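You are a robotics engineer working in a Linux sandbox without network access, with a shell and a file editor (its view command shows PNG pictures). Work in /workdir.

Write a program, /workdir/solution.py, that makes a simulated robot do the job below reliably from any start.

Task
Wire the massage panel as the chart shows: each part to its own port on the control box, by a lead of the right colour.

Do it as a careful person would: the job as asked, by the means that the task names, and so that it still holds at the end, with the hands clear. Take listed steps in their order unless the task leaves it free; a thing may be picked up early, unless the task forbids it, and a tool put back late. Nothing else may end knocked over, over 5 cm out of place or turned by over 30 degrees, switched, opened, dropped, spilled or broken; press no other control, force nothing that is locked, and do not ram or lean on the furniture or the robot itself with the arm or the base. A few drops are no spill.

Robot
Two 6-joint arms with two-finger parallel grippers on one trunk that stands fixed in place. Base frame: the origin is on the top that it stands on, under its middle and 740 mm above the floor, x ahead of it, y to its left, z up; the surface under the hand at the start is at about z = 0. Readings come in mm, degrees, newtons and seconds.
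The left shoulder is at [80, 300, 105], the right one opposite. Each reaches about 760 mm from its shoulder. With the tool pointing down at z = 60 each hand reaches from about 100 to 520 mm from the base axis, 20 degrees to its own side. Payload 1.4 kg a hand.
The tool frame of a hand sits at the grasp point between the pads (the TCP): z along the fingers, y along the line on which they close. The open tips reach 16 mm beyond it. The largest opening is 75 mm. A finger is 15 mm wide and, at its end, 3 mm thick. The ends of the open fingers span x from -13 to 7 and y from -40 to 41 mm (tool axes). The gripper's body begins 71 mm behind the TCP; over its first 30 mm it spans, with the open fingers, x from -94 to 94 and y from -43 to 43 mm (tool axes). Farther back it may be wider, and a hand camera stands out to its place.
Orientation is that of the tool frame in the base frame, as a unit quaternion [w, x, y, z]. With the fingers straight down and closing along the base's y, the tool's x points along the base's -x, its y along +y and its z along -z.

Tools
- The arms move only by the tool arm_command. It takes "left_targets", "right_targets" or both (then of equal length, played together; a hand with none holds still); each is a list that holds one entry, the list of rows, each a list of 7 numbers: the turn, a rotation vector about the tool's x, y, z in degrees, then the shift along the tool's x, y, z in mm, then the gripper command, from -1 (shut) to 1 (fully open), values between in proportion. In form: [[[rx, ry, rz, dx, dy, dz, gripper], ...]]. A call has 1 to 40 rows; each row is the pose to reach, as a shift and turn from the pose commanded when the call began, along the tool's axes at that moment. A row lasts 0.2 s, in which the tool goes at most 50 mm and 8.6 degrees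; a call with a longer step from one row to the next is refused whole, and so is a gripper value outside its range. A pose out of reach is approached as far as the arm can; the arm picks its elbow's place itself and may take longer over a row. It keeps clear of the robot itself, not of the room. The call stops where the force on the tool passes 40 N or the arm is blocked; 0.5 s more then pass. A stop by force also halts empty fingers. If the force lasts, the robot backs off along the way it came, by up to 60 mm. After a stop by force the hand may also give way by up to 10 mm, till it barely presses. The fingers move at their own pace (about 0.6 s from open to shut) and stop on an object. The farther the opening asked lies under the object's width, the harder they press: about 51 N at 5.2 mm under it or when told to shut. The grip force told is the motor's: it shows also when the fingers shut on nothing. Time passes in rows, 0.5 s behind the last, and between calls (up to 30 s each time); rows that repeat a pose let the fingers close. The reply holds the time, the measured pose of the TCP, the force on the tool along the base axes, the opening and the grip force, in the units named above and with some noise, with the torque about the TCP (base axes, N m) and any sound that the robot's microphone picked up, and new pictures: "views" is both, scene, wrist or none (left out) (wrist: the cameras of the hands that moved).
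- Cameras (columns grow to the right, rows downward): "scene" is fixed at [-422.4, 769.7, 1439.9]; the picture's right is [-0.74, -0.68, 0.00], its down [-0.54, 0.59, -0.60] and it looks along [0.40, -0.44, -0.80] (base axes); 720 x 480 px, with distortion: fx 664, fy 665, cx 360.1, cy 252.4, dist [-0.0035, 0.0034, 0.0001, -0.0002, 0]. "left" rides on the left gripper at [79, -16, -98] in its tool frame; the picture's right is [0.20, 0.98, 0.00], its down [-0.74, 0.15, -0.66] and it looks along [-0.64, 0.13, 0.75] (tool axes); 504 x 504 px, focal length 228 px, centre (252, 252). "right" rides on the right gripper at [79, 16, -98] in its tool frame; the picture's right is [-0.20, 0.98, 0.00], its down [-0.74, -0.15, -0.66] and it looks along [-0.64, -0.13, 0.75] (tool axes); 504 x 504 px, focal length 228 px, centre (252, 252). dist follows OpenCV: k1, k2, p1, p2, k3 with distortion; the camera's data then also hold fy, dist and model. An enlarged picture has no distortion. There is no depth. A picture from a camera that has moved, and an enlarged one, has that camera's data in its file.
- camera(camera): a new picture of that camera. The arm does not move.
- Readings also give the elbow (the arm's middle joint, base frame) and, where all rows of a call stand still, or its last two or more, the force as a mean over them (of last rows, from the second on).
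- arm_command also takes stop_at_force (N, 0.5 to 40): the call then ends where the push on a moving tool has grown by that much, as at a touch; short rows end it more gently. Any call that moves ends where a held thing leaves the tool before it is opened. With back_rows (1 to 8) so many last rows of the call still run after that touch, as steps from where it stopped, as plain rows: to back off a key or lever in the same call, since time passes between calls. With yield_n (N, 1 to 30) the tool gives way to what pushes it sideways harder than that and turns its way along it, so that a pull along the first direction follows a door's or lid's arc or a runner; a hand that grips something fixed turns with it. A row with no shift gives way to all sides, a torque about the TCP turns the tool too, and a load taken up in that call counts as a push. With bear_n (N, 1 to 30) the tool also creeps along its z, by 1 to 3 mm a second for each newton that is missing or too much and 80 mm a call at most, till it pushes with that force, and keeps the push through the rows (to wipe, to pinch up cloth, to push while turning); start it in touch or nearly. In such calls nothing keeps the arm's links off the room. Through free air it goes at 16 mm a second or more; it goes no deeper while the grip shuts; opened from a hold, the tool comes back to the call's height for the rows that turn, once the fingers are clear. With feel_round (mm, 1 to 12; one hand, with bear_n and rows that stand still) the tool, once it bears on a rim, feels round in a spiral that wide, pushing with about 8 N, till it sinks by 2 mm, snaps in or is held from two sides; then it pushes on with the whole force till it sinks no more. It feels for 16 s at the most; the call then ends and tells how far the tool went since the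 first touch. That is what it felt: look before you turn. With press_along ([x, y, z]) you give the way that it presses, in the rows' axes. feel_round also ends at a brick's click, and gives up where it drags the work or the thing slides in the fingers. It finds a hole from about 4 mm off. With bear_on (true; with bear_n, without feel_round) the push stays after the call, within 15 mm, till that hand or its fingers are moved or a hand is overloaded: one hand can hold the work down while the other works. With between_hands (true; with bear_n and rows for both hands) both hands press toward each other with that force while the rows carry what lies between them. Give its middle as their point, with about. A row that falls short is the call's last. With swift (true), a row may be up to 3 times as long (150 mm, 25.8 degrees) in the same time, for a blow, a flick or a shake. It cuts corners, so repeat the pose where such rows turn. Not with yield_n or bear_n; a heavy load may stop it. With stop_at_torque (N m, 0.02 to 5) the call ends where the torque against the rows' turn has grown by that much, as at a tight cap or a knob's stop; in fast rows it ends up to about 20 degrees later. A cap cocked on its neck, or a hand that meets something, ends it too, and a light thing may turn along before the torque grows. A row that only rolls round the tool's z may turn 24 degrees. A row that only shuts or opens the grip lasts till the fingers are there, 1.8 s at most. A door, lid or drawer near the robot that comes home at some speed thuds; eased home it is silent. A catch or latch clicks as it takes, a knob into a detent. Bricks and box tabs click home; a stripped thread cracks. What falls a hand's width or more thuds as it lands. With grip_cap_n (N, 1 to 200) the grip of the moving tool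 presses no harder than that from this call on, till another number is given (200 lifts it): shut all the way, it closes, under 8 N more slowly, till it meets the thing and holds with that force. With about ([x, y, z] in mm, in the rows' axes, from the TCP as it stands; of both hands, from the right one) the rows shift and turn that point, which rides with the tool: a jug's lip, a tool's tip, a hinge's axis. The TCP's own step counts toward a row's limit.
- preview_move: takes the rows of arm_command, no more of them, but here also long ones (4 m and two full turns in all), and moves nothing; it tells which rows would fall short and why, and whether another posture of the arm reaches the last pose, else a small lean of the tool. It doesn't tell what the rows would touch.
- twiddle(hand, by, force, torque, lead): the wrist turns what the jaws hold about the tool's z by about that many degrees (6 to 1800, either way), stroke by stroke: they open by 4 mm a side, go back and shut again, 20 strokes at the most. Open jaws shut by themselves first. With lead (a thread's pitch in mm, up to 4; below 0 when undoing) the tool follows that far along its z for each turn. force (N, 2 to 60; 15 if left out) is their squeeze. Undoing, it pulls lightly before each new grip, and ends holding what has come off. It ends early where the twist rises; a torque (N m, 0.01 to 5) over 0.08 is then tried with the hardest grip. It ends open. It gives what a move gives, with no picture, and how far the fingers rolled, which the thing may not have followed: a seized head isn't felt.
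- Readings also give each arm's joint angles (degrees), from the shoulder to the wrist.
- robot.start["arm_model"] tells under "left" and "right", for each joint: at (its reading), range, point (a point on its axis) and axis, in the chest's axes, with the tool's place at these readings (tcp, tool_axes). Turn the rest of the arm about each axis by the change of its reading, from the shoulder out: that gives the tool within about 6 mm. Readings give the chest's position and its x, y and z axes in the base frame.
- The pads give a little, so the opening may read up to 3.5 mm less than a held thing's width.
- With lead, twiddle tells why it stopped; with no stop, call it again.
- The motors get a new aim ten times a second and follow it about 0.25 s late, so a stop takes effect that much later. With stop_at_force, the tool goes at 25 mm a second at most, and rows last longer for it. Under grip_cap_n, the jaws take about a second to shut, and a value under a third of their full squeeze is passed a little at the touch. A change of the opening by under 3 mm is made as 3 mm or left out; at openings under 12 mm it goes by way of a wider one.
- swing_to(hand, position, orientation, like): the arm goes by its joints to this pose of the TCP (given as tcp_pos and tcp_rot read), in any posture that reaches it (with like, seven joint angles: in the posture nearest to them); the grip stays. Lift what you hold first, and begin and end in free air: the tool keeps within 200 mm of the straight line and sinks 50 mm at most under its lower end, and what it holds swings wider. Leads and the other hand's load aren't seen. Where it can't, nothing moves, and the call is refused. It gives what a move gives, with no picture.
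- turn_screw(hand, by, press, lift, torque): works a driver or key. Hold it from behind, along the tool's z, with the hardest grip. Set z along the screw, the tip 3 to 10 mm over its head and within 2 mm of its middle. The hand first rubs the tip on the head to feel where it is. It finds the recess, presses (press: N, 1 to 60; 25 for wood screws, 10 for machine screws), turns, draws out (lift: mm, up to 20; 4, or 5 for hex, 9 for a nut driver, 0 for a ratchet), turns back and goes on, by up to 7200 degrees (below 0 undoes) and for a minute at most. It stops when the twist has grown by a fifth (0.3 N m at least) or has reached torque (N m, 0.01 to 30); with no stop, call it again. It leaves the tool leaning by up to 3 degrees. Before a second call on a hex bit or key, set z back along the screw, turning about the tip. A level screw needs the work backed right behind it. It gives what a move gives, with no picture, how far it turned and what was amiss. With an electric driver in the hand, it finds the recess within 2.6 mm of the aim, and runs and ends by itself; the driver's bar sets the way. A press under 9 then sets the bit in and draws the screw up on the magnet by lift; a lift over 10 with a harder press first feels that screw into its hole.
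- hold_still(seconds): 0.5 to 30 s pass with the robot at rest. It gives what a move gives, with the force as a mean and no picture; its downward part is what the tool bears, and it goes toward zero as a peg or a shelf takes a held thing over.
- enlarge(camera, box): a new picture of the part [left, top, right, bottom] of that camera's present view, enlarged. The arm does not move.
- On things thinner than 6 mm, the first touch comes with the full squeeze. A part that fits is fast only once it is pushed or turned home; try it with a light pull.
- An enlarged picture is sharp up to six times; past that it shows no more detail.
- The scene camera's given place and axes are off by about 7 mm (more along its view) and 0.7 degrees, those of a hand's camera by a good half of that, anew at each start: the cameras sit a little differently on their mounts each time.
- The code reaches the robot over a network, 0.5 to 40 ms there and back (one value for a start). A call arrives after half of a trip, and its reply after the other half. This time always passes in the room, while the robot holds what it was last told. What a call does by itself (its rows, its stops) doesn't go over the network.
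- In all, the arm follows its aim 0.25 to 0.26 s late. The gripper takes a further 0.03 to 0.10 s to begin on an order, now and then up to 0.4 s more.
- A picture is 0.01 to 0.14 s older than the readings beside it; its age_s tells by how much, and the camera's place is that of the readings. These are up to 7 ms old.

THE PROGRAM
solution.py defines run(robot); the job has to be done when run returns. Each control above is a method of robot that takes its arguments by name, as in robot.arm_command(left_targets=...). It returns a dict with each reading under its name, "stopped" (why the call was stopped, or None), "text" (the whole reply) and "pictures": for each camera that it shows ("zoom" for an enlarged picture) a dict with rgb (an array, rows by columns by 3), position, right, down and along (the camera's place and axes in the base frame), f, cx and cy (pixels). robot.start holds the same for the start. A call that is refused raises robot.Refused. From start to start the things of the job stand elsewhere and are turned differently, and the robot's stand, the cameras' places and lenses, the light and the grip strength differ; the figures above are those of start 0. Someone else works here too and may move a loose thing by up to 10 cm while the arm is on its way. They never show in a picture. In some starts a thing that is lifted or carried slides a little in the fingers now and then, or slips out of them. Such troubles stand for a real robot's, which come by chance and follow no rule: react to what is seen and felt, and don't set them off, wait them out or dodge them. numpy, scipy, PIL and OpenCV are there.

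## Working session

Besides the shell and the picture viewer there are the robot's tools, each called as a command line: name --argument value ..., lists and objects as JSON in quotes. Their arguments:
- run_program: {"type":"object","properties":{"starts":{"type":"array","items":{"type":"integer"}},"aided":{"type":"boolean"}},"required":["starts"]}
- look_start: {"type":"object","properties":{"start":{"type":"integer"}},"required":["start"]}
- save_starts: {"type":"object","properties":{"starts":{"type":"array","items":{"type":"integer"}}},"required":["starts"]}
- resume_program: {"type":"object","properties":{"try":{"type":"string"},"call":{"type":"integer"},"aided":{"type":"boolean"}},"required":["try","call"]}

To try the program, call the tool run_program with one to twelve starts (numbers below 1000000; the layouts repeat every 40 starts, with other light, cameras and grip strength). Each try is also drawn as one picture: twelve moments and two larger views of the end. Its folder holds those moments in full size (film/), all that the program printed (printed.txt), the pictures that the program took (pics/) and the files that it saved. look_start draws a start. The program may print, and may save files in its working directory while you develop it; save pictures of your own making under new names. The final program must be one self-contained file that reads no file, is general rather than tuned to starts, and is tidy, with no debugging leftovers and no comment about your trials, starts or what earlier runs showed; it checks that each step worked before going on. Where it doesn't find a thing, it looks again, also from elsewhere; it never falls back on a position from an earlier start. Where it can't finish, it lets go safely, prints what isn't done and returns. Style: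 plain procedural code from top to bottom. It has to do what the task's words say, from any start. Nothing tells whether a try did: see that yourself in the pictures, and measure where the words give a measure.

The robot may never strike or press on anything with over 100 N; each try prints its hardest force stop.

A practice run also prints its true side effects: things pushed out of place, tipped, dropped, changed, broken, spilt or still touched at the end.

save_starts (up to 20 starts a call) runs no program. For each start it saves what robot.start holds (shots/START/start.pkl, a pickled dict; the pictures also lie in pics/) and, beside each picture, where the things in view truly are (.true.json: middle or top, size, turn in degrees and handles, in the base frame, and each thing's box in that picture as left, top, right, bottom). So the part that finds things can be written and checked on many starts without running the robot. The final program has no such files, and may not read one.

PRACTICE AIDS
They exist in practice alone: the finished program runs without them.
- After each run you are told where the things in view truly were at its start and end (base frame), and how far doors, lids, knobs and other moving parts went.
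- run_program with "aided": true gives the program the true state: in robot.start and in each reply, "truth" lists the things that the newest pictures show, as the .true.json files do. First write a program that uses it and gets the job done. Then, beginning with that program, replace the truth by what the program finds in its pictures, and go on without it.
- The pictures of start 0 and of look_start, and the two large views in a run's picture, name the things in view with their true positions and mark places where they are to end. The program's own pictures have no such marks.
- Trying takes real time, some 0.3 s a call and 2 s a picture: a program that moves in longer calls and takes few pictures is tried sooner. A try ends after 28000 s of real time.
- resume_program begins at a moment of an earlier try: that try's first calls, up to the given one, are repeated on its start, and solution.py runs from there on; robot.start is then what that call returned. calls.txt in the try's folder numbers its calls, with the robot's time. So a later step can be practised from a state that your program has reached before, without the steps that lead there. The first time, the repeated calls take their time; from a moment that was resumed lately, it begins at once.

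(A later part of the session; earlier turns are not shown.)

```bash
cd /workdir/src; ls; wc -l p*.py; head -c 28000 p4.py
```

```text
b.py
c.py
crop.py
dbg.py
ev.py
ez.py
final.py
hf.py
hf2.py
hop.py
lay.py
lay2.py
lay3.py
lh.py
lk.py
mk
mot.py
mot2.py
n.sh
off.py
p1.py
p2.py
p3.py
p4.py
pan.py
piv.py
pk.py
pk2.py
pk3.py
pl.py
pp.py
prev.py
prev2.py
t.py
top.py
tq.py
tr.sh
v.py
w.py
x1.py
x2.py
y.py
z.py
  374 p1.py
  313 p2.py
  298 p3.py
  695 p4.py
    8 pan.py
   15 piv.py
   13 pk.py
   14 pk2.py
   10 pk3.py
    8 pl.py
   10 pp.py
   11 prev.py
   14 prev2.py
 1783 total
# ---------------------------------------------------------------- planning

def spare(job, arm, point, azimuth, tilt, room=8, margin=2):
    """True if the arm can stand there, and a little higher, with room around the hand."""
    T = hand_pose(point, azimuth, tilt)
    higher = hand_pose(point + 18 * UP, azimuth, tilt)
    return min(reach(arm, T), reach(arm, higher)) > margin and clearance(job, T) > room and clear_of_shoulder(arm, T)


def fingers_fit(T, gap):
    """True if the fingertips, opened to `gap`, come down on neither the panel nor its parts."""
    tips = apply(T, [(x, side * (gap / 2 + y), z) for side in (-1, 1)
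                     for x, y, z in ((-8, 3, 16), (5, 3, 16), (-14, 6, 4), (7, 6, 4))])
    return (tips[:, 2] - ground(tips, 1.5)).min() > -4


def plan_pick(job, arm, plug, reverse=False, slack=0):
    """The handiest grip by which the arm can take a plug, best well behind its middle; or None.

    The camera stands on the side of the pin, or in `reverse` on that of the cord.
    """
    liked, axis = 10 if reverse else max(-15, plug.pitch - 62), plug_axis(plug.azimuth, plug.pitch)
    options = sorted((2 * abs(swing) + abs(tilt - liked) + 2 * (OPEN_GAP - gap) + 12 * (7 - back),
                      plug.azimuth + 180 * reverse + swing, tilt, gap, back)
                     for swing, gap in [(swing, OPEN_GAP) for swing in (0, 10, -10, 20, -20)] + [(0, NARROW_GAP)]
                     for tilt in range(-25, 35, 5) for back in ((1,) if reverse else (7, 5, 3, 1))
                     if -68 < tilt - plug.pitch < 14 + slack)
    for cost, azimuth, tilt, gap, back in options:
        point = plug.centre - back * axis
        if (fingers_fit(hand_pose(point, azimuth, tilt), gap)
                and spare(job, arm, point + 2 * UP, azimuth, tilt, 8 - slack, 2 - slack / 2)):
            return SimpleNamespace(cost=cost, point=point, azimuth=azimuth, tilt=tilt, gap=gap, back=back)
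    return None


def plan_drag(job, arm, plug):
    """The way over the free table by which the arm can drag a plug so that its lead follows; or None."""
    grip = plug.fit > .65 and plug.pitch < 15 and plan_pick(job, arm, plug, reverse=True)
    for swing in (0, 20, -20, 40, -40, 60, -60, 80, -80) if grip else ():
        way = (60 + swing ** 2 / 80) * heading(plug.azimuth + swing)
        path = plug.centre + np.outer([.3, .65, 1], way)
        x, y, _ = apply(invert(job.room), path[-1])
        if (x < CHART_FOOT and abs(y) < 380 and not ground(path[-1], 25) and ground(path, 22).max() <= PANEL_TOP
                and min(clearance(job, eased_pose(arm, point, grip.azimuth, grip.tilt)) for point in path) > 10):
            return way
    return None


def view_blocked(job, arm, socket, azimuth):
    """True if a seated plug would stand between the camera and the socket."""
    sight = heading(azimuth + 8 * arm.side)[:2]
    others = [np.subtract(other, socket) for other in job.seated]
    return any(0 < other @ sight < 50 and abs(other @ [sight[1], -sight[0]]) < 11 for other in others)


def plan_insertion(job, arm, socket, liked, tilts=range(17, 42, 4)):
    """An azimuth close to `liked`, and a tilt, at which the arm can plug into a socket, or None."""
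    def cost(azimuth, tilt):
        elbow = joints_for(arm, hand_pose(point, azimuth, tilt))[2]
        return (abs(azimuth - liked) + 3 * abs(tilt - tilts[0]) + 3 * max(62 - elbow, 0)
                + 45 * view_blocked(job, arm, socket, azimuth))

    point = at_height(socket, SOCKET_TOP + 16)
    options = sorted((cost(azimuth, tilt), azimuth, tilt) for azimuth in liked + np.arange(-170, 180, 10)
                     for tilt in tilts)
    return next((SimpleNamespace(cost=cost, azimuth=azimuth, tilt=tilt) for cost, azimuth, tilt in options
                 if spare(job, arm, point, azimuth, tilt, 15)), None)


def plan_wall(job, arm, tilt, near, azimuth, anchor=None):
    """A place on a motor's side, and the way toward it, at which to stand a plug upright; or None.

    It should be close to `near`, take little turning from `azimuth`, and lie within the lead's
    reach of its seated end, if it has one.
    """
    options = []
    for motor in MOTORS:
        plugged = any(span(motor, socket) < 1 for socket in job.seated)
        for inward in range(0, 360, 15):
            point = motor - MOTOR_RADIUS * heading(inward)
            cost = span(point, near) + .5 * abs(twist(arm, point, inward) - twist(arm, point, azimuth)) + 150 * plugged
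            if anchor is None:
                options.append((cost, point, inward))
            elif span(point, anchor) < 190:
                options.append((cost + .5 * abs(wrap(inward - azimuth_of(point[:2] - anchor))), point, inward))
    return next(((point, inward) for _, point, inward in sorted(options, key=lambda option: option[0])
                 if spare(job, arm, point + 6 * heading(inward) + 12 * UP, inward, tilt)
                 and spare(job, arm, point - 28 * heading(inward) + 10 * UP, inward, max(tilt, 30))), None)


def plan_second_end(job, plug, anchor, socket):
    """Which arm brings the free end of a lead from `anchor` to the socket, and how; or None."""
    liked = azimuth_of(np.subtract(socket, anchor))
    if plug.colour == "yellow":
        liked += SLACK_TURN["left" if plug.centre[1] > 0 else "right"]
    plans = []
    for arm in job.arms:
        grip = plan_pick(job, arm, plug)
        fitting = grip and plan_insertion(job, arm, socket, liked)
        wall = fitting and plan_wall(job, arm, fitting.tilt, socket, grip.azimuth, anchor)
        if wall:
            plans.append(SimpleNamespace(arm=arm, wall=wall, azimuth=fitting.azimuth, tilt=fitting.tilt,
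                                         cost=.5 * fitting.cost + grip.cost + .3 * span(wall[0], socket)))
    return min(plans, key=lambda plan: plan.cost, default=None)


def crosses_lead(job, start, end):
    """True if the way between two places, seen from above, cuts a lead that is in at both ends."""
    def left_of(a, b, point):
        return wrap(azimuth_of(np.subtract(point, a)) - azimuth_of(np.subtract(b, a))) > 0

    return any(left_of(start, end, a) != left_of(start, end, b) and left_of(a, b, start) != left_of(a, b, end)
               for _, a, b in WIRING.values() if a in job.seated and b in job.seated)


def plan_first_end(job, arm, lead):
    """To which side of the box the arm lays a lead out, and how it plugs it into its port; or None.

    An arm that faces the panel best lays the slackest leads to the front left, away from the other ports.
    """
    ways = [(0, 90 * side, at_height((-10, lead.port[1] + 215 * side), 15)) for side in (-1, 1)]
    if faces_panel(arm) and span(lead.port, lead.socket) < 110:
        ways.append((-400, 135, at_height(lead.port, 15) + 215 * heading(135)))
    plans = []
    for cost, way, spot in ways:
        free_end, askew = (SimpleNamespace(colour=lead.colour, centre=spot + 10 * UP, azimuth=azimuth, pitch=40)
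                           for azimuth in (way, way - 20 * np.sign(way)))
        then = plan_second_end(job, free_end, lead.port, lead.socket)
        fitting = then and plan_insertion(job, arm, lead.port, wrap(way + 180))
        if fitting:
            cost += (fitting.cost + then.cost + .3 * span(spot, lead.socket) + max(span(spot, base_of(arm)) - 640, 0)
                     + 150 * crosses_lead(job, spot[:2], lead.port) + 120 * (not plan_pick(job, then.arm, askew)))
            plans.append(SimpleNamespace(arm=arm, azimuth=fitting.azimuth, tilt=fitting.tilt, cost=cost, spot=spot))
    return min(plans, key=lambda plan: plan.cost, default=None)


# ---------------------------------------------------------------- looking for plugs

def look_at(job, place, distance, azimuth=None, least_tilt=-20):
    """Bring the nearest arm's camera over a place, as steeply as it may; return that arm, or None."""
    arm = min(job.arms, key=lambda arm: span(base_of(arm), place))
    if azimuth is None:
        azimuth = azimuth_of(base_of(arm) - place)
    for swing in (0, 30, -30, 60, -60, 90, -90):
        for tilt in range(least_tilt, 45, 5):
            goal = viewing(arm, place, distance, azimuth + swing, tilt)
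            T = hand_pose(*goal)
            if reach(arm, T) > 2 and clearance(job, T) > 15 and clear_of_shoulder(arm, T):
                take_turn(job, arm)
                if abs(reading(arm, "finger_gap") - OPEN_GAP) > 4:
                    set_gap(arm, OPEN_GAP)
                travel(arm, goal)
                return arm
    return None


def look_for(job, colour, place, radius, pitches, azimuth=None):
    """The loose plugs of a colour around a place, except those that have fooled the hand three times."""
    arm = look_at(job, place, 280, azimuth)
    if not arm:
        return []
    plugs = find_plugs(job, arm, take_picture(arm, place, 210 / radius), colour, place, radius, pitches)
    return [plug for plug in plugs if sum(span(plug.centre, missed) < 10 for missed in job.missed) < 3
            and all(np.linalg.norm(np.cross(unit(plug.centre - plug.eye), at_height(socket, 52) - plug.eye)) > 18
                    for socket in job.seated)]


def find_loose_lead(job, lead, plans):
    """Search the table for a plug of the lead's colour, and for the plan of an arm that can take it.

    Returns them, or None, and the plugs that were seen but are out of reach.
    """
    best = min(plans, key=lambda plan: plan.cost)
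    near = best.spot if faces_panel(best.arm) and lead.colour == "grey" else base_of(best.arm)
    side = USUAL_SIDE.get(lead.colour, 1 if near[1] > 0 else -1)
    rows = [(-170, 145), (-170, 290)] if lead.colour == "yellow" else [(-170, 290), (-170, 145)]
    rows += [(-50, 320), (80, 300), (-40, 130), (80, 120)]
    aside = 55 * heading(140 * lead.searches) * (lead.searches > 0)
    places = [apply(job.room, (x, y * way, 6)) + aside for x, y in rows for way in (side, -side)]
    seen = []
    for place in lead.lost_at[-1:] + places:
        plugs = [plug for plug in look_for(job, lead.colour, at_height(place, 6), 150, (0, 20))
                 if all(span(plug.centre, spot) > 90 for spot in job.abandoned)]
        options = [(plan.cost + grip.cost + .5 * abs(plug.centre[1]) - 100 * plug.fit, plug, plan)
                   for plug in plugs for plan in plans for grip in [plan_pick(job, plan.arm, plug)] if grip]
        if options:
            return min(options, key=lambda option: option[0])[1:], seen
        seen += plugs
    return None, seen


def check_pitch(job, plug):
    """From above, a flat plug can pass for a steep one; a look from its side tells which it is."""
    azimuth = min(plug.azimuth + 90, plug.azimuth - 90, key=lambda azimuth: heading(azimuth)[0])
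    arm = plug.pitch > 12 and look_at(job, plug.centre, 200, azimuth, 20)
    if not arm:
        return plug
    again = find_again(arm, take_picture(arm, plug.centre, 3), plug)
    note(' side',plug,again)
    return again if again.fit > .65 else plug


def find_free_end(job, lead, anchor):
    """Look for the plug at the other end of a seated one: where it was laid, then all around.

    Beside the panel, where other grey leads may lie, it has to point away from the seated end.
    """
    outward = azimuth_of(lead.spot[:2] - anchor)
    views = [(place, None) for place in lead.lost_at[-1:]]
    views += [(lead.spot, outward + swing) for swing in np.sign(wrap(180 - outward)) * np.array([50, 0, -40])]
    views += [(anchor + 130 * heading(outward + swing)[:2], None) for swing in (0, 50, -50, 110, -110, 180)]
    for place, azimuth in views:
        plugs = look_for(job, lead.colour, at_height(place, 15), 100, (5, 25, 50), azimuth)
        for plug in sorted(plugs, key=lambda plug: span(plug.centre, place) - 200 * plug.fit):
            askew = abs(wrap(plug.azimuth - azimuth_of(plug.centre[:2] - anchor)))
            if (plug.fit > .68 and span(plug.centre, anchor) < 265
                    and (askew < 50 or ground(plug.centre, 22) or lead.colour != "grey")):
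                return check_pitch(job, plug)
    return None


def look_at_panel(job, distance, azimuth=None):
    arm = look_at(job, SOCKET_TOP * UP, distance, azimuth)
    if not arm:
        raise RuntimeError("the panel is out of sight")
    return take_picture(arm)


def follow_panel(job):
    """If the panel has shifted since the first look, move the frame with it. Returns a picture of it."""
    for _ in range(3):
        picture = look_at_panel(job, 300, 180)
        (x, y, angle), fit = find_panel_shift(picture)
        seen = pose(turn(2, angle), (x, y, 0))
        if job.first_seen is None:
            job.first_seen = seen
        back = job.first_seen @ invert(seen)
        note('panel',-back[:2,3],-azimuth_of(back[:3,0]),fit)
        if fit < .4 or np.linalg.norm(apply(back, MOTORS) - MOTORS, axis=1).max() < 2.5:
            break
        job.room = back @ job.room
        for arm in job.arms:
            arm.error[6:9] += apply(back, base_of(arm)) - base_of(arm)
            arm.error[0] += azimuth_of(back[:3, 0])
    return picture


def check_panel(job):
    """Follow the panel, and forget the seated plugs whose sockets show empty from two sides."""
    def showing_empty(sockets, picture):
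        holes = find_holes(picture, (0, 0), (280, 360))
        return [socket for socket in sockets if any(span(socket, hole) < 7 for hole in holes)]

    suspects = showing_empty(job.seated, follow_panel(job))
    if suspects:
        note('suspects',suspects)
        for socket in showing_empty(suspects, look_at_panel(job, 350)):
            del job.seated[socket]


# ---------------------------------------------------------------- handling a plug

def approach(job, arm, sighted, reverse=False):
    """Look at a plug from close by and bring the open fingers just over it. Returns it with its grip."""
    take_turn(job, arm)
    job.missed.append(sighted.centre)
    plug, height = sighted, SAFE_HEIGHT
    grip = plan_pick(job, arm, plug, reverse)
    for _ in range(3):
        travel(arm, (grip.point - 10 * heading(grip.azimuth) + 40 * UP, grip.azimuth, grip.tilt), height)
        before, plug, height = plug, find_again(arm, take_picture(arm, plug.centre, 2.5), sighted), 0
        grip = plan_pick(job, arm, plug, reverse) or plan_pick(job, arm, plug, reverse, slack=4)
        note('pick',plug,grip)
        if plug.fit < GOOD_FIT or not grip:
            raise RuntimeError("the plug can't be taken where it was seen")
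        if span(before.centre, plug.centre) < 8 and abs(wrap(before.azimuth - plug.azimuth)) < 15:
            break
    if abs(reading(arm, "finger_gap") - grip.gap) > 3:
        set_gap(arm, grip.gap)
    glide(arm, (grip.point + 25 * UP, grip.azimuth, grip.tilt))
    settle(arm, hand_pose(grip.point + 13 * UP, grip.azimuth, grip.tilt))
    return plug, grip


def close_on(arm, plug, grip):
    """Lower the fingers around a plug, no farther than what lies under them lets them, and shut them."""
    azimuth, tilt = grip.azimuth, grip.tilt
    move(arm, hand_pose(grip.point - 2.5 * UP, azimuth, tilt), step=3, stop_at_force=26)
    note('  probe',stance(arm)[0]-grip.point,reading(arm,'wrist_force'))
    point = grip.point = at_height(grip.point, stance(arm)[0][2] + 1.2)
    move(arm, hand_pose(point, azimuth, tilt))
    squeeze(arm)
    note('  gap',reading(arm,'finger_gap'),reading(arm,'finger_force'))
    for roll in (22, -22):
        if reading(arm, "finger_gap") > 13.5:
            # Gripped corner to corner: come again with the hand rolled, so that the plug turns flat.
            set_gap(arm, 24)
            R = from_rotvec(roll * plug_axis(azimuth, plug.pitch)) @ hand_pose(point, azimuth, tilt)[:3, :3]
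            move(arm, pose(R, point + 2 * UP - R @ PAD), step=3)
            squeeze(arm)
            note('  rolled gap',roll,reading(arm,'finger_gap'),reading(arm,'finger_force'))
    if not holding(arm):
        raise RuntimeError("the fingers missed the plug")


def pick(job, arm, sighted):
    """Take a plug by its body, once more if the fingers have only its rear, and lift it a little."""
    plug, grip = approach(job, arm, sighted)
    close_on(arm, plug, grip)
    arm.held = held_plug(plug.colour, 90 - plug.pitch + grip.tilt, grip.back)
    seen = see_held_plug(arm, arm.held.angle)
    if seen.fit > 1.6 and seen.ahead > 11:
        note('  REGRIP')
        arm.held = None
        set_gap(arm, NARROW_GAP + 3)
        grip.point = grip.point + (seen.ahead - 5) * plug_axis(grip.azimuth, 90 - seen.angle + grip.tilt)
        move(arm, hand_pose(at_height(grip.point, stance(arm)[0][2] + 3), grip.azimuth, grip.tilt), step=3)
        close_on(arm, plug, grip)
        arm.held = held_plug(plug.colour, seen.angle, 5)
    glide(arm, (grip.point + 40 * UP - 15 * heading(grip.azimuth), grip.azimuth, grip.tilt), step=15)
    measure_plug(arm)
    job.missed.pop()


def draw_out(job, plugs):
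    """Drag a lead on by its far plug, if it is among these, as its near one lies too close to an arm."""
    pairs = [(plug, arm) for plug in plugs for arm in job.arms]
    for plug, arm in sorted(pairs, key=lambda pair: -span(pair[0].centre, base_of(pair[1])) - 100 * pair[0].fit):
        way = plan_drag(job, arm, plug)
        if way is not None:
            note('DRAW OUT',plug,way)
            plug, grip = approach(job, arm, plug, reverse=True)
            close_on(arm, plug, grip)
            glide(arm, *((at_height(grip.point + share * way, height), grip.azimuth, grip.tilt)
                         for share, height in ((.1, grip.point[2] + 15), (1, 22), (1, 10))), step=8)
            let_go(arm)
            job.missed.pop()
            return True
    return False


def carry(arm, goal, landing):
    """Lift a whole lead, land its far end, and draw it out from there to `goal`.

    The lead goes round the panel's front where there is room, and else high over it.
    """
    here, azimuth, _ = stance(arm)
    above = landing + 65 * heading(goal[1])
    crossing = here[1] * above[1] < 0
    route = [(at_height((here[0], np.sign(here[1]) * max(abs(here[1]), 200)), CARRY_HEIGHT), azimuth, 15)]
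    if abs(here[1]) < 100 or (crossing and faces_panel(arm)):
        route = [(at_height(here, CARRY_HEIGHT), azimuth, 15), (at_height(here, CROSSING_HEIGHT), goal[1], 15),
                 (at_height(landing, CROSSING_HEIGHT), goal[1], 15)]
    elif crossing:
        route += [(at_height((-200, 170 * np.sign(y)), CARRY_HEIGHT), goal[1], 15) for y in (here[1], above[1])]
    glide(arm, (here + 40 * UP, azimuth, 15), *route, (at_height(above, CARRY_HEIGHT), goal[1], 15), step=25)
    peek(arm,above)
    arc = [(at_height(goal[0] + share * (above - goal[0]), height), *goal[1:])
           for share, height in ((.95, 215), (.55, 200), (.25, 160), (.03, 112))]
    glide(arm, *arc, goal, step=16)
    peek(arm,above)


def swing_over(arm, goal, anchor):
    """Take a lead's free end to a stance, as high over the other leads as its length allows."""
    start, route = stance(arm), []
    for share in np.linspace(0, 1, 8):
        point, azimuth, tilt = between(arm, start, goal, share)
        dome = 50 + np.sqrt(max(205 ** 2 - span(point, anchor) ** 2, 0))
        height = min(dome, SAFE_HEIGHT, point[2] + 1.2 * span(start[0], goal[0]))
        route.append((at_height(point, max(point[2], height)), azimuth, tilt))
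    glide(arm, *route, goal, step=22)


def before_wall(arm, plan, height, shift=0):
    """The stance in which the held plug's pin points at the wall, `height` above its top."""
    point, azimuth = plan.wall
    tilt = max(plan.tilt, min(arm.held.angle - 60, 30))
    return stance_for(point + shift - 11 * heading(azimuth) + height * UP, azimuth, tilt, arm.held.tip)


def stand_upright(arm, plan):
    """Push the pin against a motor's side under a light grip, rising as the plug swings upright.

    `plan.beyond` keeps how much farther off than it looks that wall has turned out to be.
    """
    def sine(angle):
        return np.sin(np.radians(angle))

    def see_wall():
        motor = plan.wall[0] + MOTOR_RADIUS * inward
        return find_motor(take_picture(arm, motor, 2.6), motor) - (MOTOR_RADIUS + 2.5) * inward

    def lean_on_wall(lean, tilt, pushes=1):
        goal = (point + (plan.beyond - 1 - length * sine(lean)) * inward
                + max(length * sine(90 - lean) - 9 - .275 * lean, 12 if lean < 20 else -99) * UP)
        for _ in range(pushes):
            forget_aim(arm)
            move(arm, hand_pose(goal, azimuth, tilt), step=3)
            note('  push',lean,plan.beyond,(stance(arm)[0]-goal)@inward,stance(arm)[0][2]-goal[2],reading(arm,'wrist_force'),reading(arm,'finger_force'))
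            if (goal - stance(arm)[0]) @ inward < 1.2:
                break
        return stance(arm)[0]

    def learn(lean):
        plan.beyond += np.clip(.9 * ((pads - point) @ inward + 1 + length * sine(lean) - plan.beyond), -4, 5)

    measure_plug(arm)
    azimuth = plan.wall[1]
    inward, length = heading(azimuth), arm.held.ahead + nose(arm.held.colour) - 2
    glide(arm, before_wall(arm, plan, 15), step=15)
    point = see_wall()
    start = before_wall(arm, plan, -15, point - plan.wall[0])
    move(arm, hand_pose(start[0] + 30 * UP, *start[1:]))
    settle(arm, hand_pose(*start), 2)
    squeeze(arm, 3)
    for lean, tilt in zip((40, 27, 15), np.linspace(start[2], plan.tilt, 3)):
        if arm.held.angle - start[2] > lean - 8 or lean < 20:
            lean_on_wall(lean, tilt, 1 if lean < 20 else 2)
    point = see_wall()
    for lean in (6, 2, 2, 2):
        pads = lean_on_wall(lean, plan.tilt)
        seen = see_held_plug(arm, plan.tilt + lean, at_wall=True)
        if seen.fit < 1.65 or seen.angle < plan.tilt + 6 or plan.beyond > 10:
            break
        learn(seen.angle - plan.tilt)
    squeeze(arm)
    move(arm, *(hand_pose(pads - 16 * inward + lift * UP, azimuth, plan.tilt) for lift in (0, 38)), step=10)
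    arm.held = held_plug(arm.held.colour, plan.tilt + lean, arm.held.ahead)
    measure_plug(arm)
    learn(arm.held.angle - plan.tilt)


def push_home(arm, tilt):
    """Push along the plug, if need be rocking it about its tip, till it clicks; then ease off."""
    start, along = stance(arm)[0], held_axis(tilt).tolist()
    rocking = [[*(angle * axis), 0, 0, 0] for axis in (np.array([0, 1, 0]), held_axis(tilt + 90))
               for angle in (3, 6, 0, -6, -3, 0)]
    for force, rows in ((27, [[0] * 6] * 8), (30, rocking)):
        send_rows(arm, rows, bear_n=force, press_along=along, about=arm.held.tip.tolist())
        note('  feel',stance(arm)[0]-start,reading(arm,'wrist_force'),arm.clicked)
        if arm.clicked or start[2] - stance(arm)[0][2] > PINS[arm.held.colour][0] + 8:
            break
    send_rows(arm, [[0] * 6] * 3, bear_n=3, press_along=along)
    note('  eased',stance(arm)[0]-start,reading(arm,'wrist_force'))
    forget_aim(arm)
    return arm.clicked


def push_again(arm, floor, tilt):
    """If the pin is well down in its hole, let the plug straighten, take it higher up and push once more."""
    seen = see_held_plug(arm, tilt, at_wall=True)
    note('  depth',floor-apply(tool_now(arm),seen.tip)[2],seen)
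    if seen.fit < 1.65 or floor - apply(tool_now(arm), seen.tip)[2] < 6:
        return False
    set_gap(arm, NARROW_GAP)
    rise(arm, max(5 - seen.ahead, 1), 3)
    squeeze(arm)
    arm.held = held_plug(seen.colour, tilt, max(seen.ahead, 5))
    return holding(arm) and push_home(arm, tilt)


def insert(arm, socket, azimuth, tilt, nudge):
    """Set the pin down by the socket, hop it into the hole as the camera shows, and push it home."""
    def tip_at(point):
        return hand_pose(point, azimuth, tilt, arm.held.tip)

    aim, arm.clicked = socket - 7.5 * heading(azimuth) - 4.5 * UP, False
    settle(arm, tip_at(aim + 21 * UP), 1.5, 10)
    for hop in range(7):
        above = aim + (11 if hop else 16) * UP
        move(arm, tip_at(above - 5 * heading(azimuth + 30)), tip_at(above - 3 * UP), tip_at(aim), step=2.5)
        picture = take_picture(arm, socket, 3.6)
        tip = apply(picture.tool, arm.held.tip)
        if hop == 0:
            floor = tip[2]
            aim[2] = floor - 4.5
        sunk = np.clip(floor - tip[2], 0, 2)
        pin = on_level(picture, project(picture, tip), SOCKET_TOP - .25 - sunk)
        miss = at_height(find_ring(picture, socket) + nudge - pin, 0)
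        note('  hop',hop,'aim',aim-socket,'tip',tip-socket,'miss',miss[:2],reading(arm,'wrist_force'))
        if hop and (sunk > 1.8 or np.linalg.norm(miss) < .6 + .15 * hop):
            return push_home(arm, tilt) or push_again(arm, floor, tilt)
        if np.linalg.norm(miss) > 22:
            break
        move(arm, tip_at(aim + 11 * UP), step=4)
        aim += miss * (.8 if hop else 1)
    return False


def let_go(arm):
    """Open the fingers and draw them straight up along the lead."""
    set_gap(arm, 23)
    arm.held = None
    rise(arm, 40, 12)
    rise(arm, max(SAFE_HEIGHT - stance(arm)[0][2], 0), 20)


def plug_in(job, plan, socket, anchor=None):
    """Stand the held plug upright and seat it. A lead with no seated end is laid out on the way."""
    arm, place, plan.beyond, failures = plan.arm, at_height(socket, SOCKET_TOP), 0.0, 0
    for _ in range(8):
        tilts = arm.held.angle + np.array([2, 4, 0, 6])
        fitting = arm.held.angle < plan.tilt + 11 and plan_insertion(job, arm, socket, plan.azimuth, tilts)
        note(' fitting',fitting)
        if not fitting:
            if arm.held.angle < plan.tilt + 4:
                break
            if anchor:
                swing_over(arm, before_wall(arm, plan, 38), anchor)
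            else:
                travel(arm, before_wall(arm, plan, 38), LOW_HEIGHT, 22)
            stand_upright(arm, plan)
            continue
        above = place + 45 * UP - 7.5 * heading(fitting.azimuth)
        goal = stance_for(above, fitting.azimuth, fitting.tilt, arm.held.tip)
        if span(stance(arm)[0], place) < 25:
            travel(arm, goal, 0, 10)
        elif anchor:
            swing_over(arm, goal, anchor)
        else:
            carry(arm, goal, place + 1.15 * (plan.spot - place))
        measure_plug(arm)
        if abs(arm.held.angle + 2 - fitting.tilt) > 4:
            continue
        if insert(arm, place, fitting.azimuth, fitting.tilt, 1.5 * (failures > 1) * heading(120 * failures)):
            job.seated[socket] = SimpleNamespace(arm=arm, stance=stance(arm), held=arm.held)
            let_go(arm)
            peek(arm,place)
            return
        failures += 1
        rise(arm, place[2] + 70 - stance(arm)[0][2], 6)
        arm.held.fit = 0.0
        measure_plug(arm)
    raise RuntimeError("the plug did not go in")


def lay_down(job, arm, lead):
    """Put the held plug flat on the table: out from its seated end, or where the lead was taken."""
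    anchor = next((end for end in (lead.port, lead.socket) if end in job.seated), None)
    if anchor:
        place, azimuth = lead.spot, azimuth_of(lead.spot[:2] - anchor)
    else:
        place, azimuth = lead.home.get(arm.name, (apply(job.room, (-170, 240 * arm.side, 0)), 180))
    tilt = next((tilt for tilt in range(int(max(-15, arm.held.angle - 90)), 30, 3)
                 if spare(job, arm, at_height(place, 20), azimuth, tilt)), 15)
    lean, length = np.radians(arm.held.angle - tilt), np.linalg.norm(arm.held.tip - PAD)
    flat = at_height(place, ground(place, 30) + 9)
    goal = flat + length * ((1 - np.sin(lean)) * heading(azimuth) + max(np.cos(lean), 0) * UP), azimuth, tilt
    if anchor:
        swing_over(arm, goal, anchor)
    else:
        carry(arm, goal, place - 250 * heading(azimuth))
    lead.lost_at.append(place)
    if lean < np.radians(70):
        squeeze(arm, 3)
        glide(arm, ((goal[0] + flat) / 2, azimuth, tilt), (flat, azimuth, tilt), step=4)
    let_go(arm)


def unplug(job, lead, socket):
    """Take a seated plug as it was let go, pull it out, and put the lead back on the table."""
    arm, (point, azimuth, tilt) 
```

```bash
cd /workdir/src; tail -c +28001 p4.py
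```

```text
= job.seated[socket].arm, job.seated[socket].stance
    take_turn(job, arm)
    set_gap(arm, NARROW_GAP + 3)
    travel(arm, (point + 35 * UP, azimuth, tilt), step=22)
    settle(arm, hand_pose(point + 3 * UP, azimuth, tilt))
    squeeze(arm)
    if not holding(arm):
        raise RuntimeError("the fingers missed the seated plug")
    arm.held = job.seated.pop(socket).held
    rise(arm, 45, 4)
    lay_down(job, arm, lead)


# ---------------------------------------------------------------- the job

def first_end(job, lead):
    """Plug a lead from the table into its port, with its other end laid out beside the box."""
    plans = [plan for plan in (plan_first_end(job, arm, lead) for arm in job.arms) if plan]
    note('plans',[(p.arm.name,p) for p in plans])
    if not plans:
        raise RuntimeError("the port is out of reach")
    found, out_of_reach = find_loose_lead(job, lead, plans)
    if not found:
        if draw_out(job, out_of_reach):
            return
        lead.searches += 1
        raise RuntimeError(f"no {lead.colour} lead is in reach")
    plug, plan = found
    if not ground(plug.centre, 22):
        lead.home[plan.arm.name] = plug.centre, plug.azimuth
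    pick(job, plan.arm, plug)
    plan.wall = plan_wall(job, plan.arm, plan.tilt, *stance(plan.arm)[:2])
    note('wall',plan.wall)
    if not plan.wall:
        raise RuntimeError("there is no place to stand the plug upright")
    lead.spot, lead.tries, lead.lost_at = plan.spot, 0, []
    plug_in(job, plan, lead.port)


def second_end(job, lead, anchor):
    """Plug in the free end of a lead whose other end is in the socket `anchor`.

    Where that end can't be had after a second look, or has given trouble five times, the lead
    comes out again, to be laid out anew.
    """
    socket = lead.socket if anchor == lead.port else lead.port
    lead.tries += 1
    plug = lead.tries <= 5 and find_free_end(job, lead, anchor)
    plan = plug and plan_second_end(job, plug, anchor, socket)
    note('free',plug,plan and plan.arm.name,plan)
    if FORCE(lead): plan=None; lead.tries=2
    if plan:
        pick(job, plan.arm, plug)
        plug_in(job, plan, socket, anchor)
    elif lead.tries == 1:
        lead.lost_at += [plug.centre] if plug else []
        raise RuntimeError("the free end can't be had")
    else:
        unplug(job, lead, anchor)
    check_panel(job)


def recover(job, lead):
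    """After a setback, put down what is held, bring the hand up empty, and look the panel over."""
    for attempt in range(3):
        arm = job.busy
        try:
            if attempt == 0 and arm.held and reading(arm, "finger_gap") > 1.5:
                squeeze(arm)
                lay_down(job, arm, lead)
            else:
                if arm.held or arm.grip < -.9:
                    lead.lost_at.append(stance(arm)[0])
                let_go(arm)
            return check_panel(job)
        except (RuntimeError, arm.robot.Refused) as trouble:
            print(f"{lead.name}: {trouble}.")
            note('TROUBLE',trouble)
    raise RuntimeError("the arm can't get clear")


def connect(job, lead):
    """Work on a lead till both its ends are seated, or the attempts are used up."""
    lead.searches = 0
    for _ in range(14):
        seated = [end for end in (lead.port, lead.socket) if end in job.seated]
        if len(seated) == 2 or lead.searches == 3:
            return
        checkpoint(job,lead.name,len(seated))
        try:
            if seated:
                second_end(job, lead, seated[0])
            else:
                first_end(job, lead)
        except (RuntimeError, job.busy.robot.Refused) as trouble:
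            print(f"{lead.name}: {trouble}.")
            note('TROUBLE',trouble)
            peek(job.busy,stance(job.busy)[0])
            recover(job, lead)


def unwired(job):
    return [lead for lead in job.leads if lead.port not in job.seated or lead.socket not in job.seated]


def wire(job):
    for _ in range(2):
        for lead in unwired(job):
            job.abandoned = [other.spot for other in unwired(job) if other is not lead and other.port in job.seated]
            connect(job, lead)
    park(job.busy)


def run(robot):
    arms = [new_arm(robot, name) for name in ("left", "right")]
    leads = [SimpleNamespace(name=name, colour=colour, port=port, socket=socket,
                             spot=None, home={}, lost_at=[], tries=0, searches=0)
             for name, (colour, port, socket) in WIRING.items()]
    job = SimpleNamespace(arms=arms, busy=arms[1], leads=leads, seated={}, missed=[], abandoned=[],
                          room=np.eye(4), first_seen=None)
    try:
        if not find_panel(job):
            raise RuntimeError("the panel was not found")
        job.arms = [arm for arm in arms if calibrate(job, arm)]
        if not job.arms:
            raise RuntimeError("neither hand could be located against the panel")
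        follow_panel(job)
        wire(job)
    except (RuntimeError, robot.Refused) as trouble:
        print(f"Stopped: {trouble}.")
        set_gap(job.busy, OPEN_GAP)
    left = [lead.name for lead in unwired(job)]
    print(f"Not wired: {', '.join(left)}." if left else "All seven parts are wired.")
```

```bash
cd /workdir/src; cat p1.py
```

```text
"""Wire the massage panel: each part to its own port on the control box.

Lengths are in mm and angles in degrees. Once the panel has been found, places are given in
its frame: the origin on the table under its middle, x away from the robot, z up. The panel
stands loose; if it shifts, the frame goes with it, and `job.room` tells where the table then is.
"""
import re
from types import SimpleNamespace

import cv2
import numpy as np
from scipy.optimize import least_squares
from scipy.spatial.transform import Rotation

# The panel and its chart: lead colour, port on the box, socket on the part.
WIRING = {
    "BATT": ("yellow", (-25, 36), (-101, -40)),
    "HAND": ("blue", (-25, 0), (-101, 40)),
    "M1": ("grey", (11, 48), (80, 145)),
    "M2": ("grey", (11, 16), (80, -145)),
    "M3": ("grey", (11, -16), (-80, 145)),
    "HEAT": ("red", (-25, -36), (95, 0)),
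    "M4": ("grey", (11, -48), (-80, -145)),
}
# The side of the panel (left 1, right -1) on which the search for a lead begins.
USUAL_SIDE = {"red": 1, "blue": -1}
# By the side it comes from, the turn of the second yellow plug that lets the slack fall clear of the sockets.
SLACK_TURN = {"left": -60, "right": -15}
PANEL_TOP, SOCKET_TOP, MOTOR_RADIUS = 10.0, 36.0, 23.0
SOCKETS = np.array([(*xy, SOCKET_TOP) for _, *ends in WIRING.values() for xy in ends])
MOTORS = [np.array([x, y, SOCKET_TOP]) for x in (-80, 80) for y in (-145, 145)]
# Rounded blocks as seen from above: middle, half length and width without the rounding, radius, top.
BLOCKS = [((-6, 0), (86, 143), 40, PANEL_TOP), ((-8, 0), (44, 66), 0, SOCKET_TOP),
          *((middle, (20, 30), 0, SOCKET_TOP) for middle in ((89, 0), (-105, 40), (-105, -40))),
          *((motor[:2], (0, 0), MOTOR_RADIUS, SOCKET_TOP) for motor in MOTORS)]
CHART_FOOT, CHART_HALF_WIDTH = 150.0, 225.0

# The arms: link lengths, joint ranges, and the hand's shape in tool axes.
UPPER_ARM, FOREARM, ELBOW_BEND, WRIST_LINK = 264.0, 252.3, 13.77, 74.0
WRIST_TO_TCP = np.array([44.0, 0.0, 166.4])
# The elbow is kept well bent, as a stretched arm tells forces badly.
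JOINT_LOW = np.array([-145, -88, 39, -88, -88, -118])
JOINT_HIGH = np.array([145, 118, 175, 88, 88, 118])
PAD = np.array([-2.5, 0.0, 10.5])
HAND_SHAPE = np.array([(x, side * y, z) for side in (-1, 1) for x, y, z in (
    (7, 20, -10), (-26, 20, -4), (-45, 25, -25), (-70, 30, -38), (-97, 35, -48), (7, 35, -50),
    (-94, 43, -71), (-30, 43, -71), (30, 43, -71), (86, 28, -97), (99, 28, -113),
    (86, 0, -97), (-97, 0, -60), (-85, 35, -190), (10, 35, -190))])
# Likely size of an arm's errors: joint zeros, place of its base, turn and shift of its camera.
ERROR_SPREAD = np.array([2, .4, .6, 3, 3, 3, 15, 15, 6, .4, .4, .4, 4, 4, 4])
# Heights of the pads: over the seated plugs, over the wired leads, with a whole lead hanging,
# and with that lead over the wired ones.
LOW_HEIGHT, SAFE_HEIGHT, CARRY_HEIGHT, CROSSING_HEIGHT = 108.0, 210.0, 300.0, 400.0
OPEN_GAP, NARROW_GAP = 28.0, 19.0
UP = np.array([0.0, 0.0, 1.0])


# ---------------------------------------------------------------- geometry

def unit(v):
    return np.asarray(v, float) / np.linalg.norm(v)


def wrap(angle):
    return (angle + 180) % 360 - 180


def heading(azimuth):
    return np.array([np.cos(np.radians(azimuth)), np.sin(np.radians(azimuth)), 0.0])


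def azimuth_of(v):
    return np.degrees(np.arctan2(v[1], v[0]))


def span(a, b):
    """Distance between two places as seen from above."""
    return np.hypot(a[0] - b[0], a[1] - b[1])


def at_height(point, z):
    return np.array([point[0], point[1], z], float)


def turn(axis, angle):
    """Rotation about the x (0), y (1) or z (2) axis."""
    i, j = (axis + 1) % 3, (axis + 2) % 3
    R = np.eye(3)
    R[i, i] = R[j, j] = np.cos(np.radians(angle))
    R[j, i] = np.sin(np.radians(angle))
    R[i, j] = -R[j, i]
    return R


def from_rotvec(v):
    return cv2.Rodrigues(np.radians(np.asarray(v, float)))[0]


def to_rotvec(R):
    return Rotation.from_matrix(R).as_rotvec(degrees=True)


def pose(R, p):
    T = np.eye(4)
    T[:3, :3], T[:3, 3] = R, p
    return T


def invert(T):
    return pose(T[:3, :3].T, -T[:3, :3].T @ T[:3, 3])


def apply(T, points):
    return np.asarray(points, float) @ T[:3, :3].T + T[:3, 3]


def hand_pose(point, azimuth, tilt, held=PAD):
    """Tool pose that has the tool's point `held` at `point`.

    The fingers point down, the camera stands toward `azimuth`, and `tilt` lowers the camera.
    """
    R = turn(2, azimuth) @ turn(1, tilt) @ turn(0, 180)
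    return pose(R, np.asarray(point, float) - R @ held)


def ground(points, border=0.0):
    """Height of the panel and its parts under the points, each part widened by `border`."""
    height = np.zeros(points.shape[:-1])
    for middle, half, radius, top in BLOCKS:
        outside = np.linalg.norm((abs(points[..., :2] - middle) - half).clip(0), axis=-1)
        height = np.where(outside <= radius + border, top, height)
    return height


def to_chart(job, points):
    """How far the points lie before or beside the chart, which leans back from its foot."""
    x, y, z = apply(invert(job.room), points).T
    return np.maximum(CHART_FOOT + .15 * z - x, abs(y) - CHART_HALF_WIDTH)


def clearance(job, T):
    """Room between the hand, fingertips apart, and the panel, the seated plugs and the chart."""
    points = apply(T, HAND_SHAPE)
    height = ground(points, 6)
    for socket in job.seated:
        over_plug = np.linalg.norm(points[:, :2] - socket, axis=1) < 18
        height[over_plug & (HAND_SHAPE[:, 2] < -20)] = SOCKET_TOP + 28
    return min((points[:, 2] - height).min(), to_chart(job, points).min())


# ---------------------------------------------------------------- kinematics

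def forward(q, side):
    swivel = turn(2, q[0])
    last = swivel @ turn(1, q[1] + q[2] + q[3])
    wrist = ([60, 300 * side, 105] + 20 * swivel[:, 0]
             + UPPER_ARM * swivel @ turn(1, q[1])[:, 2]
             + FOREARM * swivel @ turn(1, q[1] + q[2] - ELBOW_BEND)[:, 2]
             + WRIST_LINK * last[:, 2])
    R = last @ turn(0, -q[4]) @ turn(2, q[5])
    return pose(R, wrist + R @ WRIST_TO_TCP)


def inverse(T, side):
    """Joint angles for a tool pose; out of reach, the elbow comes out beyond its range."""
    wrist = T[:3, 3] - T[:3, :3] @ WRIST_TO_TCP - [60, 300 * side, 105]
    swivel = azimuth_of(wrist)
    R = turn(2, -swivel) @ T[:3, :3]
    pitch = np.degrees(np.arctan2(R[0, 2], R[2, 2])) % 360
    yaw = np.degrees(np.arcsin(np.clip(R[1, 2], -1, 1)))
    roll = azimuth_of((turn(0, yaw) @ turn(1, -pitch) @ R)[:, 0])
    out = np.hypot(*wrist[:2]) - 20 - WRIST_LINK * np.sin(np.radians(pitch))
    up = wrist[2] - WRIST_LINK * np.cos(np.radians(pitch))
    cosine = (out ** 2 + up ** 2 - UPPER_ARM ** 2 - FOREARM ** 2) / (2 * UPPER_ARM * FOREARM)
    bend = np.arccos(np.clip(cosine, -1, 1))
    shoulder = np.degrees(np.arctan2(out, up) - np.arctan2(
        FOREARM * np.sin(bend), UPPER_ARM + FOREARM * np.cos(bend)))
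    elbow = np.degrees(bend) + ELBOW_BEND
    return np.array([swivel, shoulder, elbow, pitch - shoulder - elbow, yaw, roll])


def read_joints(reply, name, side):
    a = reply[name + "_joint angles"]
    return np.array([-side * a[0], a[1], a[3], a[4], side * (a[5] - 90), -side * a[6]])


def true_pose(arm, joints, error):
    """Where the tool really is at these joint readings."""
    T = forward(joints + error[:6], arm.side)
    T[:3, 3] += error[6:9]
    return T


def joints_for(arm, T):
    """The joint readings at which the tool really is at T."""
    return inverse(pose(T[:3, :3], T[:3, 3] - arm.error[6:9]), arm.side) - arm.error[:6]


def reach(arm, T):
    """How many degrees the tightest joint has to spare at T."""
    q = joints_for(arm, T)
    return min((q - JOINT_LOW).min(), (JOINT_HIGH - q).min())


def within_range(q):
    """The nearest joint angles that the arm may take; where it can't stretch so far, the hand keeps its turn."""
    bend = max(JOINT_LOW[2] - q[2], 0)
    return (q + bend * np.array([0, -.5, 1, -.5, 0, 0])).clip(JOINT_LOW, JOINT_HIGH)


def clear_of_shoulder(arm, T):
    """True if neither the camera nor the gripper comes too near the arm's own shoulder."""
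    q = joints_for(arm, T)
    camera, pads = apply(forward(q, arm.side), [(87, -21 * arm.side, -80), PAD]) - [60, 300 * arm.side, 105]
    return np.linalg.norm(camera) > 82 + .5 * max(-camera[2], 0) and np.hypot(*pads[:2]) > 123 + .33 * abs(q[5])


def base_of(arm):
    return np.array([60, 300 * arm.side, 0]) + arm.error[6:9]


def faces_panel(arm):
    """True if the arm stands right in front of the panel, with no room to pass between them."""
    return abs(base_of(arm)[1]) < 200


def tool_now(arm):
    return true_pose(arm, read_joints(arm.reply, arm.name, arm.side), arm.error)


def eased_pose(arm, point, azimuth, tilt):
    """Like hand_pose, but leaned outward and turned back as far as the wrist needs."""
    outward = unit((point - base_of(arm)) * [1, 1, 0])
    lean = 0.0
    for _ in range(60):
        R = from_rotvec(lean * np.cross(outward, UP)) @ hand_pose(point, azimuth, tilt)[:3, :3]
        T = pose(R, point - R @ PAD)
        q = joints_for(arm, T)
        if q[3] > JOINT_HIGH[3] - 1 or q[2] < JOINT_LOW[2] + 3:
            lean += 1.5
        elif abs(q[5]) > JOINT_HIGH[5] - 1:
            azimuth -= 1.5 * np.sign(wrap(azimuth - azimuth_of(-outward)))
        else:
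            break
    return T


# ---------------------------------------------------------------- moving

def new_arm(robot, name):
    side = 1 if name == "left" else -1
    tool = forward(read_joints(robot.start, name, side), side)
    lens = robot.start["pictures"][name]
    return SimpleNamespace(robot=robot, name=name, side=side, reply=robot.start, aim=tool, grip=1.0,
                           lens=lens, mount=invert(tool) @ camera_pose(lens), error=np.zeros(15),
                           usual=np.zeros(15), views=[], fingertips=[], table=None, held=None,
                           clicked=False)


def reading(arm, what):
    return arm.reply[arm.name + "_" + what]


def forget_aim(arm):
    """Go on from where the tool has got to, instead of from where it was sent."""
    arm.aim = forward(read_joints(arm.reply, arm.name, arm.side), arm.side)


def send_rows(arm, rows, **options):
    rows = [[float(v) for v in row] + [arm.grip] for row in rows]
    arm.reply = arm.robot.arm_command(**{arm.name + "_targets": [rows]}, **options)
    arm.clicked |= bool(re.search(r"heard:.*snap", arm.reply["text"]))


def move(arm, *poses, step=30.0, **options):
    """Take the tool through the poses, by at most `step` a row, or as near to each as it gets."""
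    start, path = arm.aim, []
    for index, T in enumerate(poses):
        goal = forward(within_range(joints_for(arm, T)), arm.side)
        change = invert(start) @ goal
        spin, shift = to_rotvec(change[:3, :3]), change[:3, 3]
        count = int(max(np.linalg.norm(shift) / step, np.linalg.norm(spin) / 8)) + 1
        path += [(index, start @ pose(from_rotvec(spin * k / count), shift * k / count))
                 for k in range(1, count + 1)]
        start = goal
    for first in range(0, len(path), 20):
        changes = [invert(arm.aim) @ T for _, T in path[first:first + 20]]
        send_rows(arm, [[*to_rotvec(D[:3, :3]), *D[:3, 3]] for D in changes], **options)
        arm.aim = arm.aim @ changes[-1]
        if arm.reply["stopped"]:
            forget_aim(arm)
            raise RuntimeError(arm.reply["stopped"])
        short_row = re.search(r"out of reach\D*(\d+)", arm.reply["text"])
        if short_row:
            forget_aim(arm)
            missed = path[first + int(short_row[1]) - 1][0]
            return move(arm, *poses[missed + 1:], step=step, **options)


def settle(arm, T, tolerance=1.0, step=15.0):
    """Bring the tool to T where little holds it back, making up for the give of the joints."""
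    for _ in range(3):
        forget_aim(arm)
        move(arm, T, step=step)
        if np.linalg.norm(tool_now(arm)[:3, 3] - T[:3, 3]) < tolerance:
            break


def set_gap(arm, gap):
    arm.grip = 2 * gap / 75 - 1
    send_rows(arm, [[0] * 6] * 2, grip_cap_n=200)


def squeeze(arm, force=200):
    arm.grip = -1.0
    send_rows(arm, [[0] * 6] * 3, grip_cap_n=force)


def stance(arm):
    """Where the pads are now, with the hand's azimuth and tilt."""
    T = tool_now(arm)
    azimuth = azimuth_of(np.cross(UP, T[:3, 1]))
    return apply(T, PAD), azimuth, -np.degrees(np.arcsin(T[2, 0]))


def twist(arm, point, azimuth):
    """How far the hand is turned from the middle of the wrist's range."""
    return wrap(azimuth - azimuth_of(base_of(arm) - point))


def between(arm, start, goal, share):
    """A stance on the way from one to another, turning the way that the wrist allows."""
    point = start[0] + share * (goal[0] - start[0])
    turned = (1 - share) * twist(arm, *start[:2]) + share * twist(arm, *goal[:2])
    return point, azimuth_of(base_of(arm) - point) + turned, start[2] + share * (goal[2] - start[2])


def glide(arm, *stances, step=35.0):
    """Move through (point, azimuth, tilt) stances in straight lines."""
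    forget_aim(arm)
    here, poses = stance(arm), []
    for goal in stances:
        turned = max(abs(twist(arm, *goal[:2]) - twist(arm, *here[:2])), abs(goal[2] - here[2]))
        count = int(max(np.linalg.norm(goal[0] - here[0]) / (.9 * step), turned / 6)) + 1
        poses += [eased_pose(arm, *between(arm, here, goal, k / count)) for k in range(1, count + 1)]
        here = goal
    move(arm, *poses, step=step)


def rise(arm, height, step):
    point, azimuth, tilt = stance(arm)
    glide(arm, (point + height * UP, azimuth, tilt), step=step)


def travel(arm, goal, height=SAFE_HEIGHT, step=35.0):
    """Go up, across and down to a stance."""
    glide(arm, *[(at_height(point, max(point[2], height)), azimuth, tilt)
                 for point, azimuth, tilt in (stance(arm), goal)], goal, step=step)


def park(arm):
    outward = 30 * arm.side + arm.error[0]
    point = base_of(arm) + 270 * heading(outward) + 230 * UP
    if np.linalg.norm(stance(arm)[0] - point) > 30:
        travel(arm, (point, 180 + outward, 15))


def take_turn(job, arm):
    """Get the other arm out of the way."""
    if job.busy is not arm:
        park(job.busy)
        job.busy = arm
```

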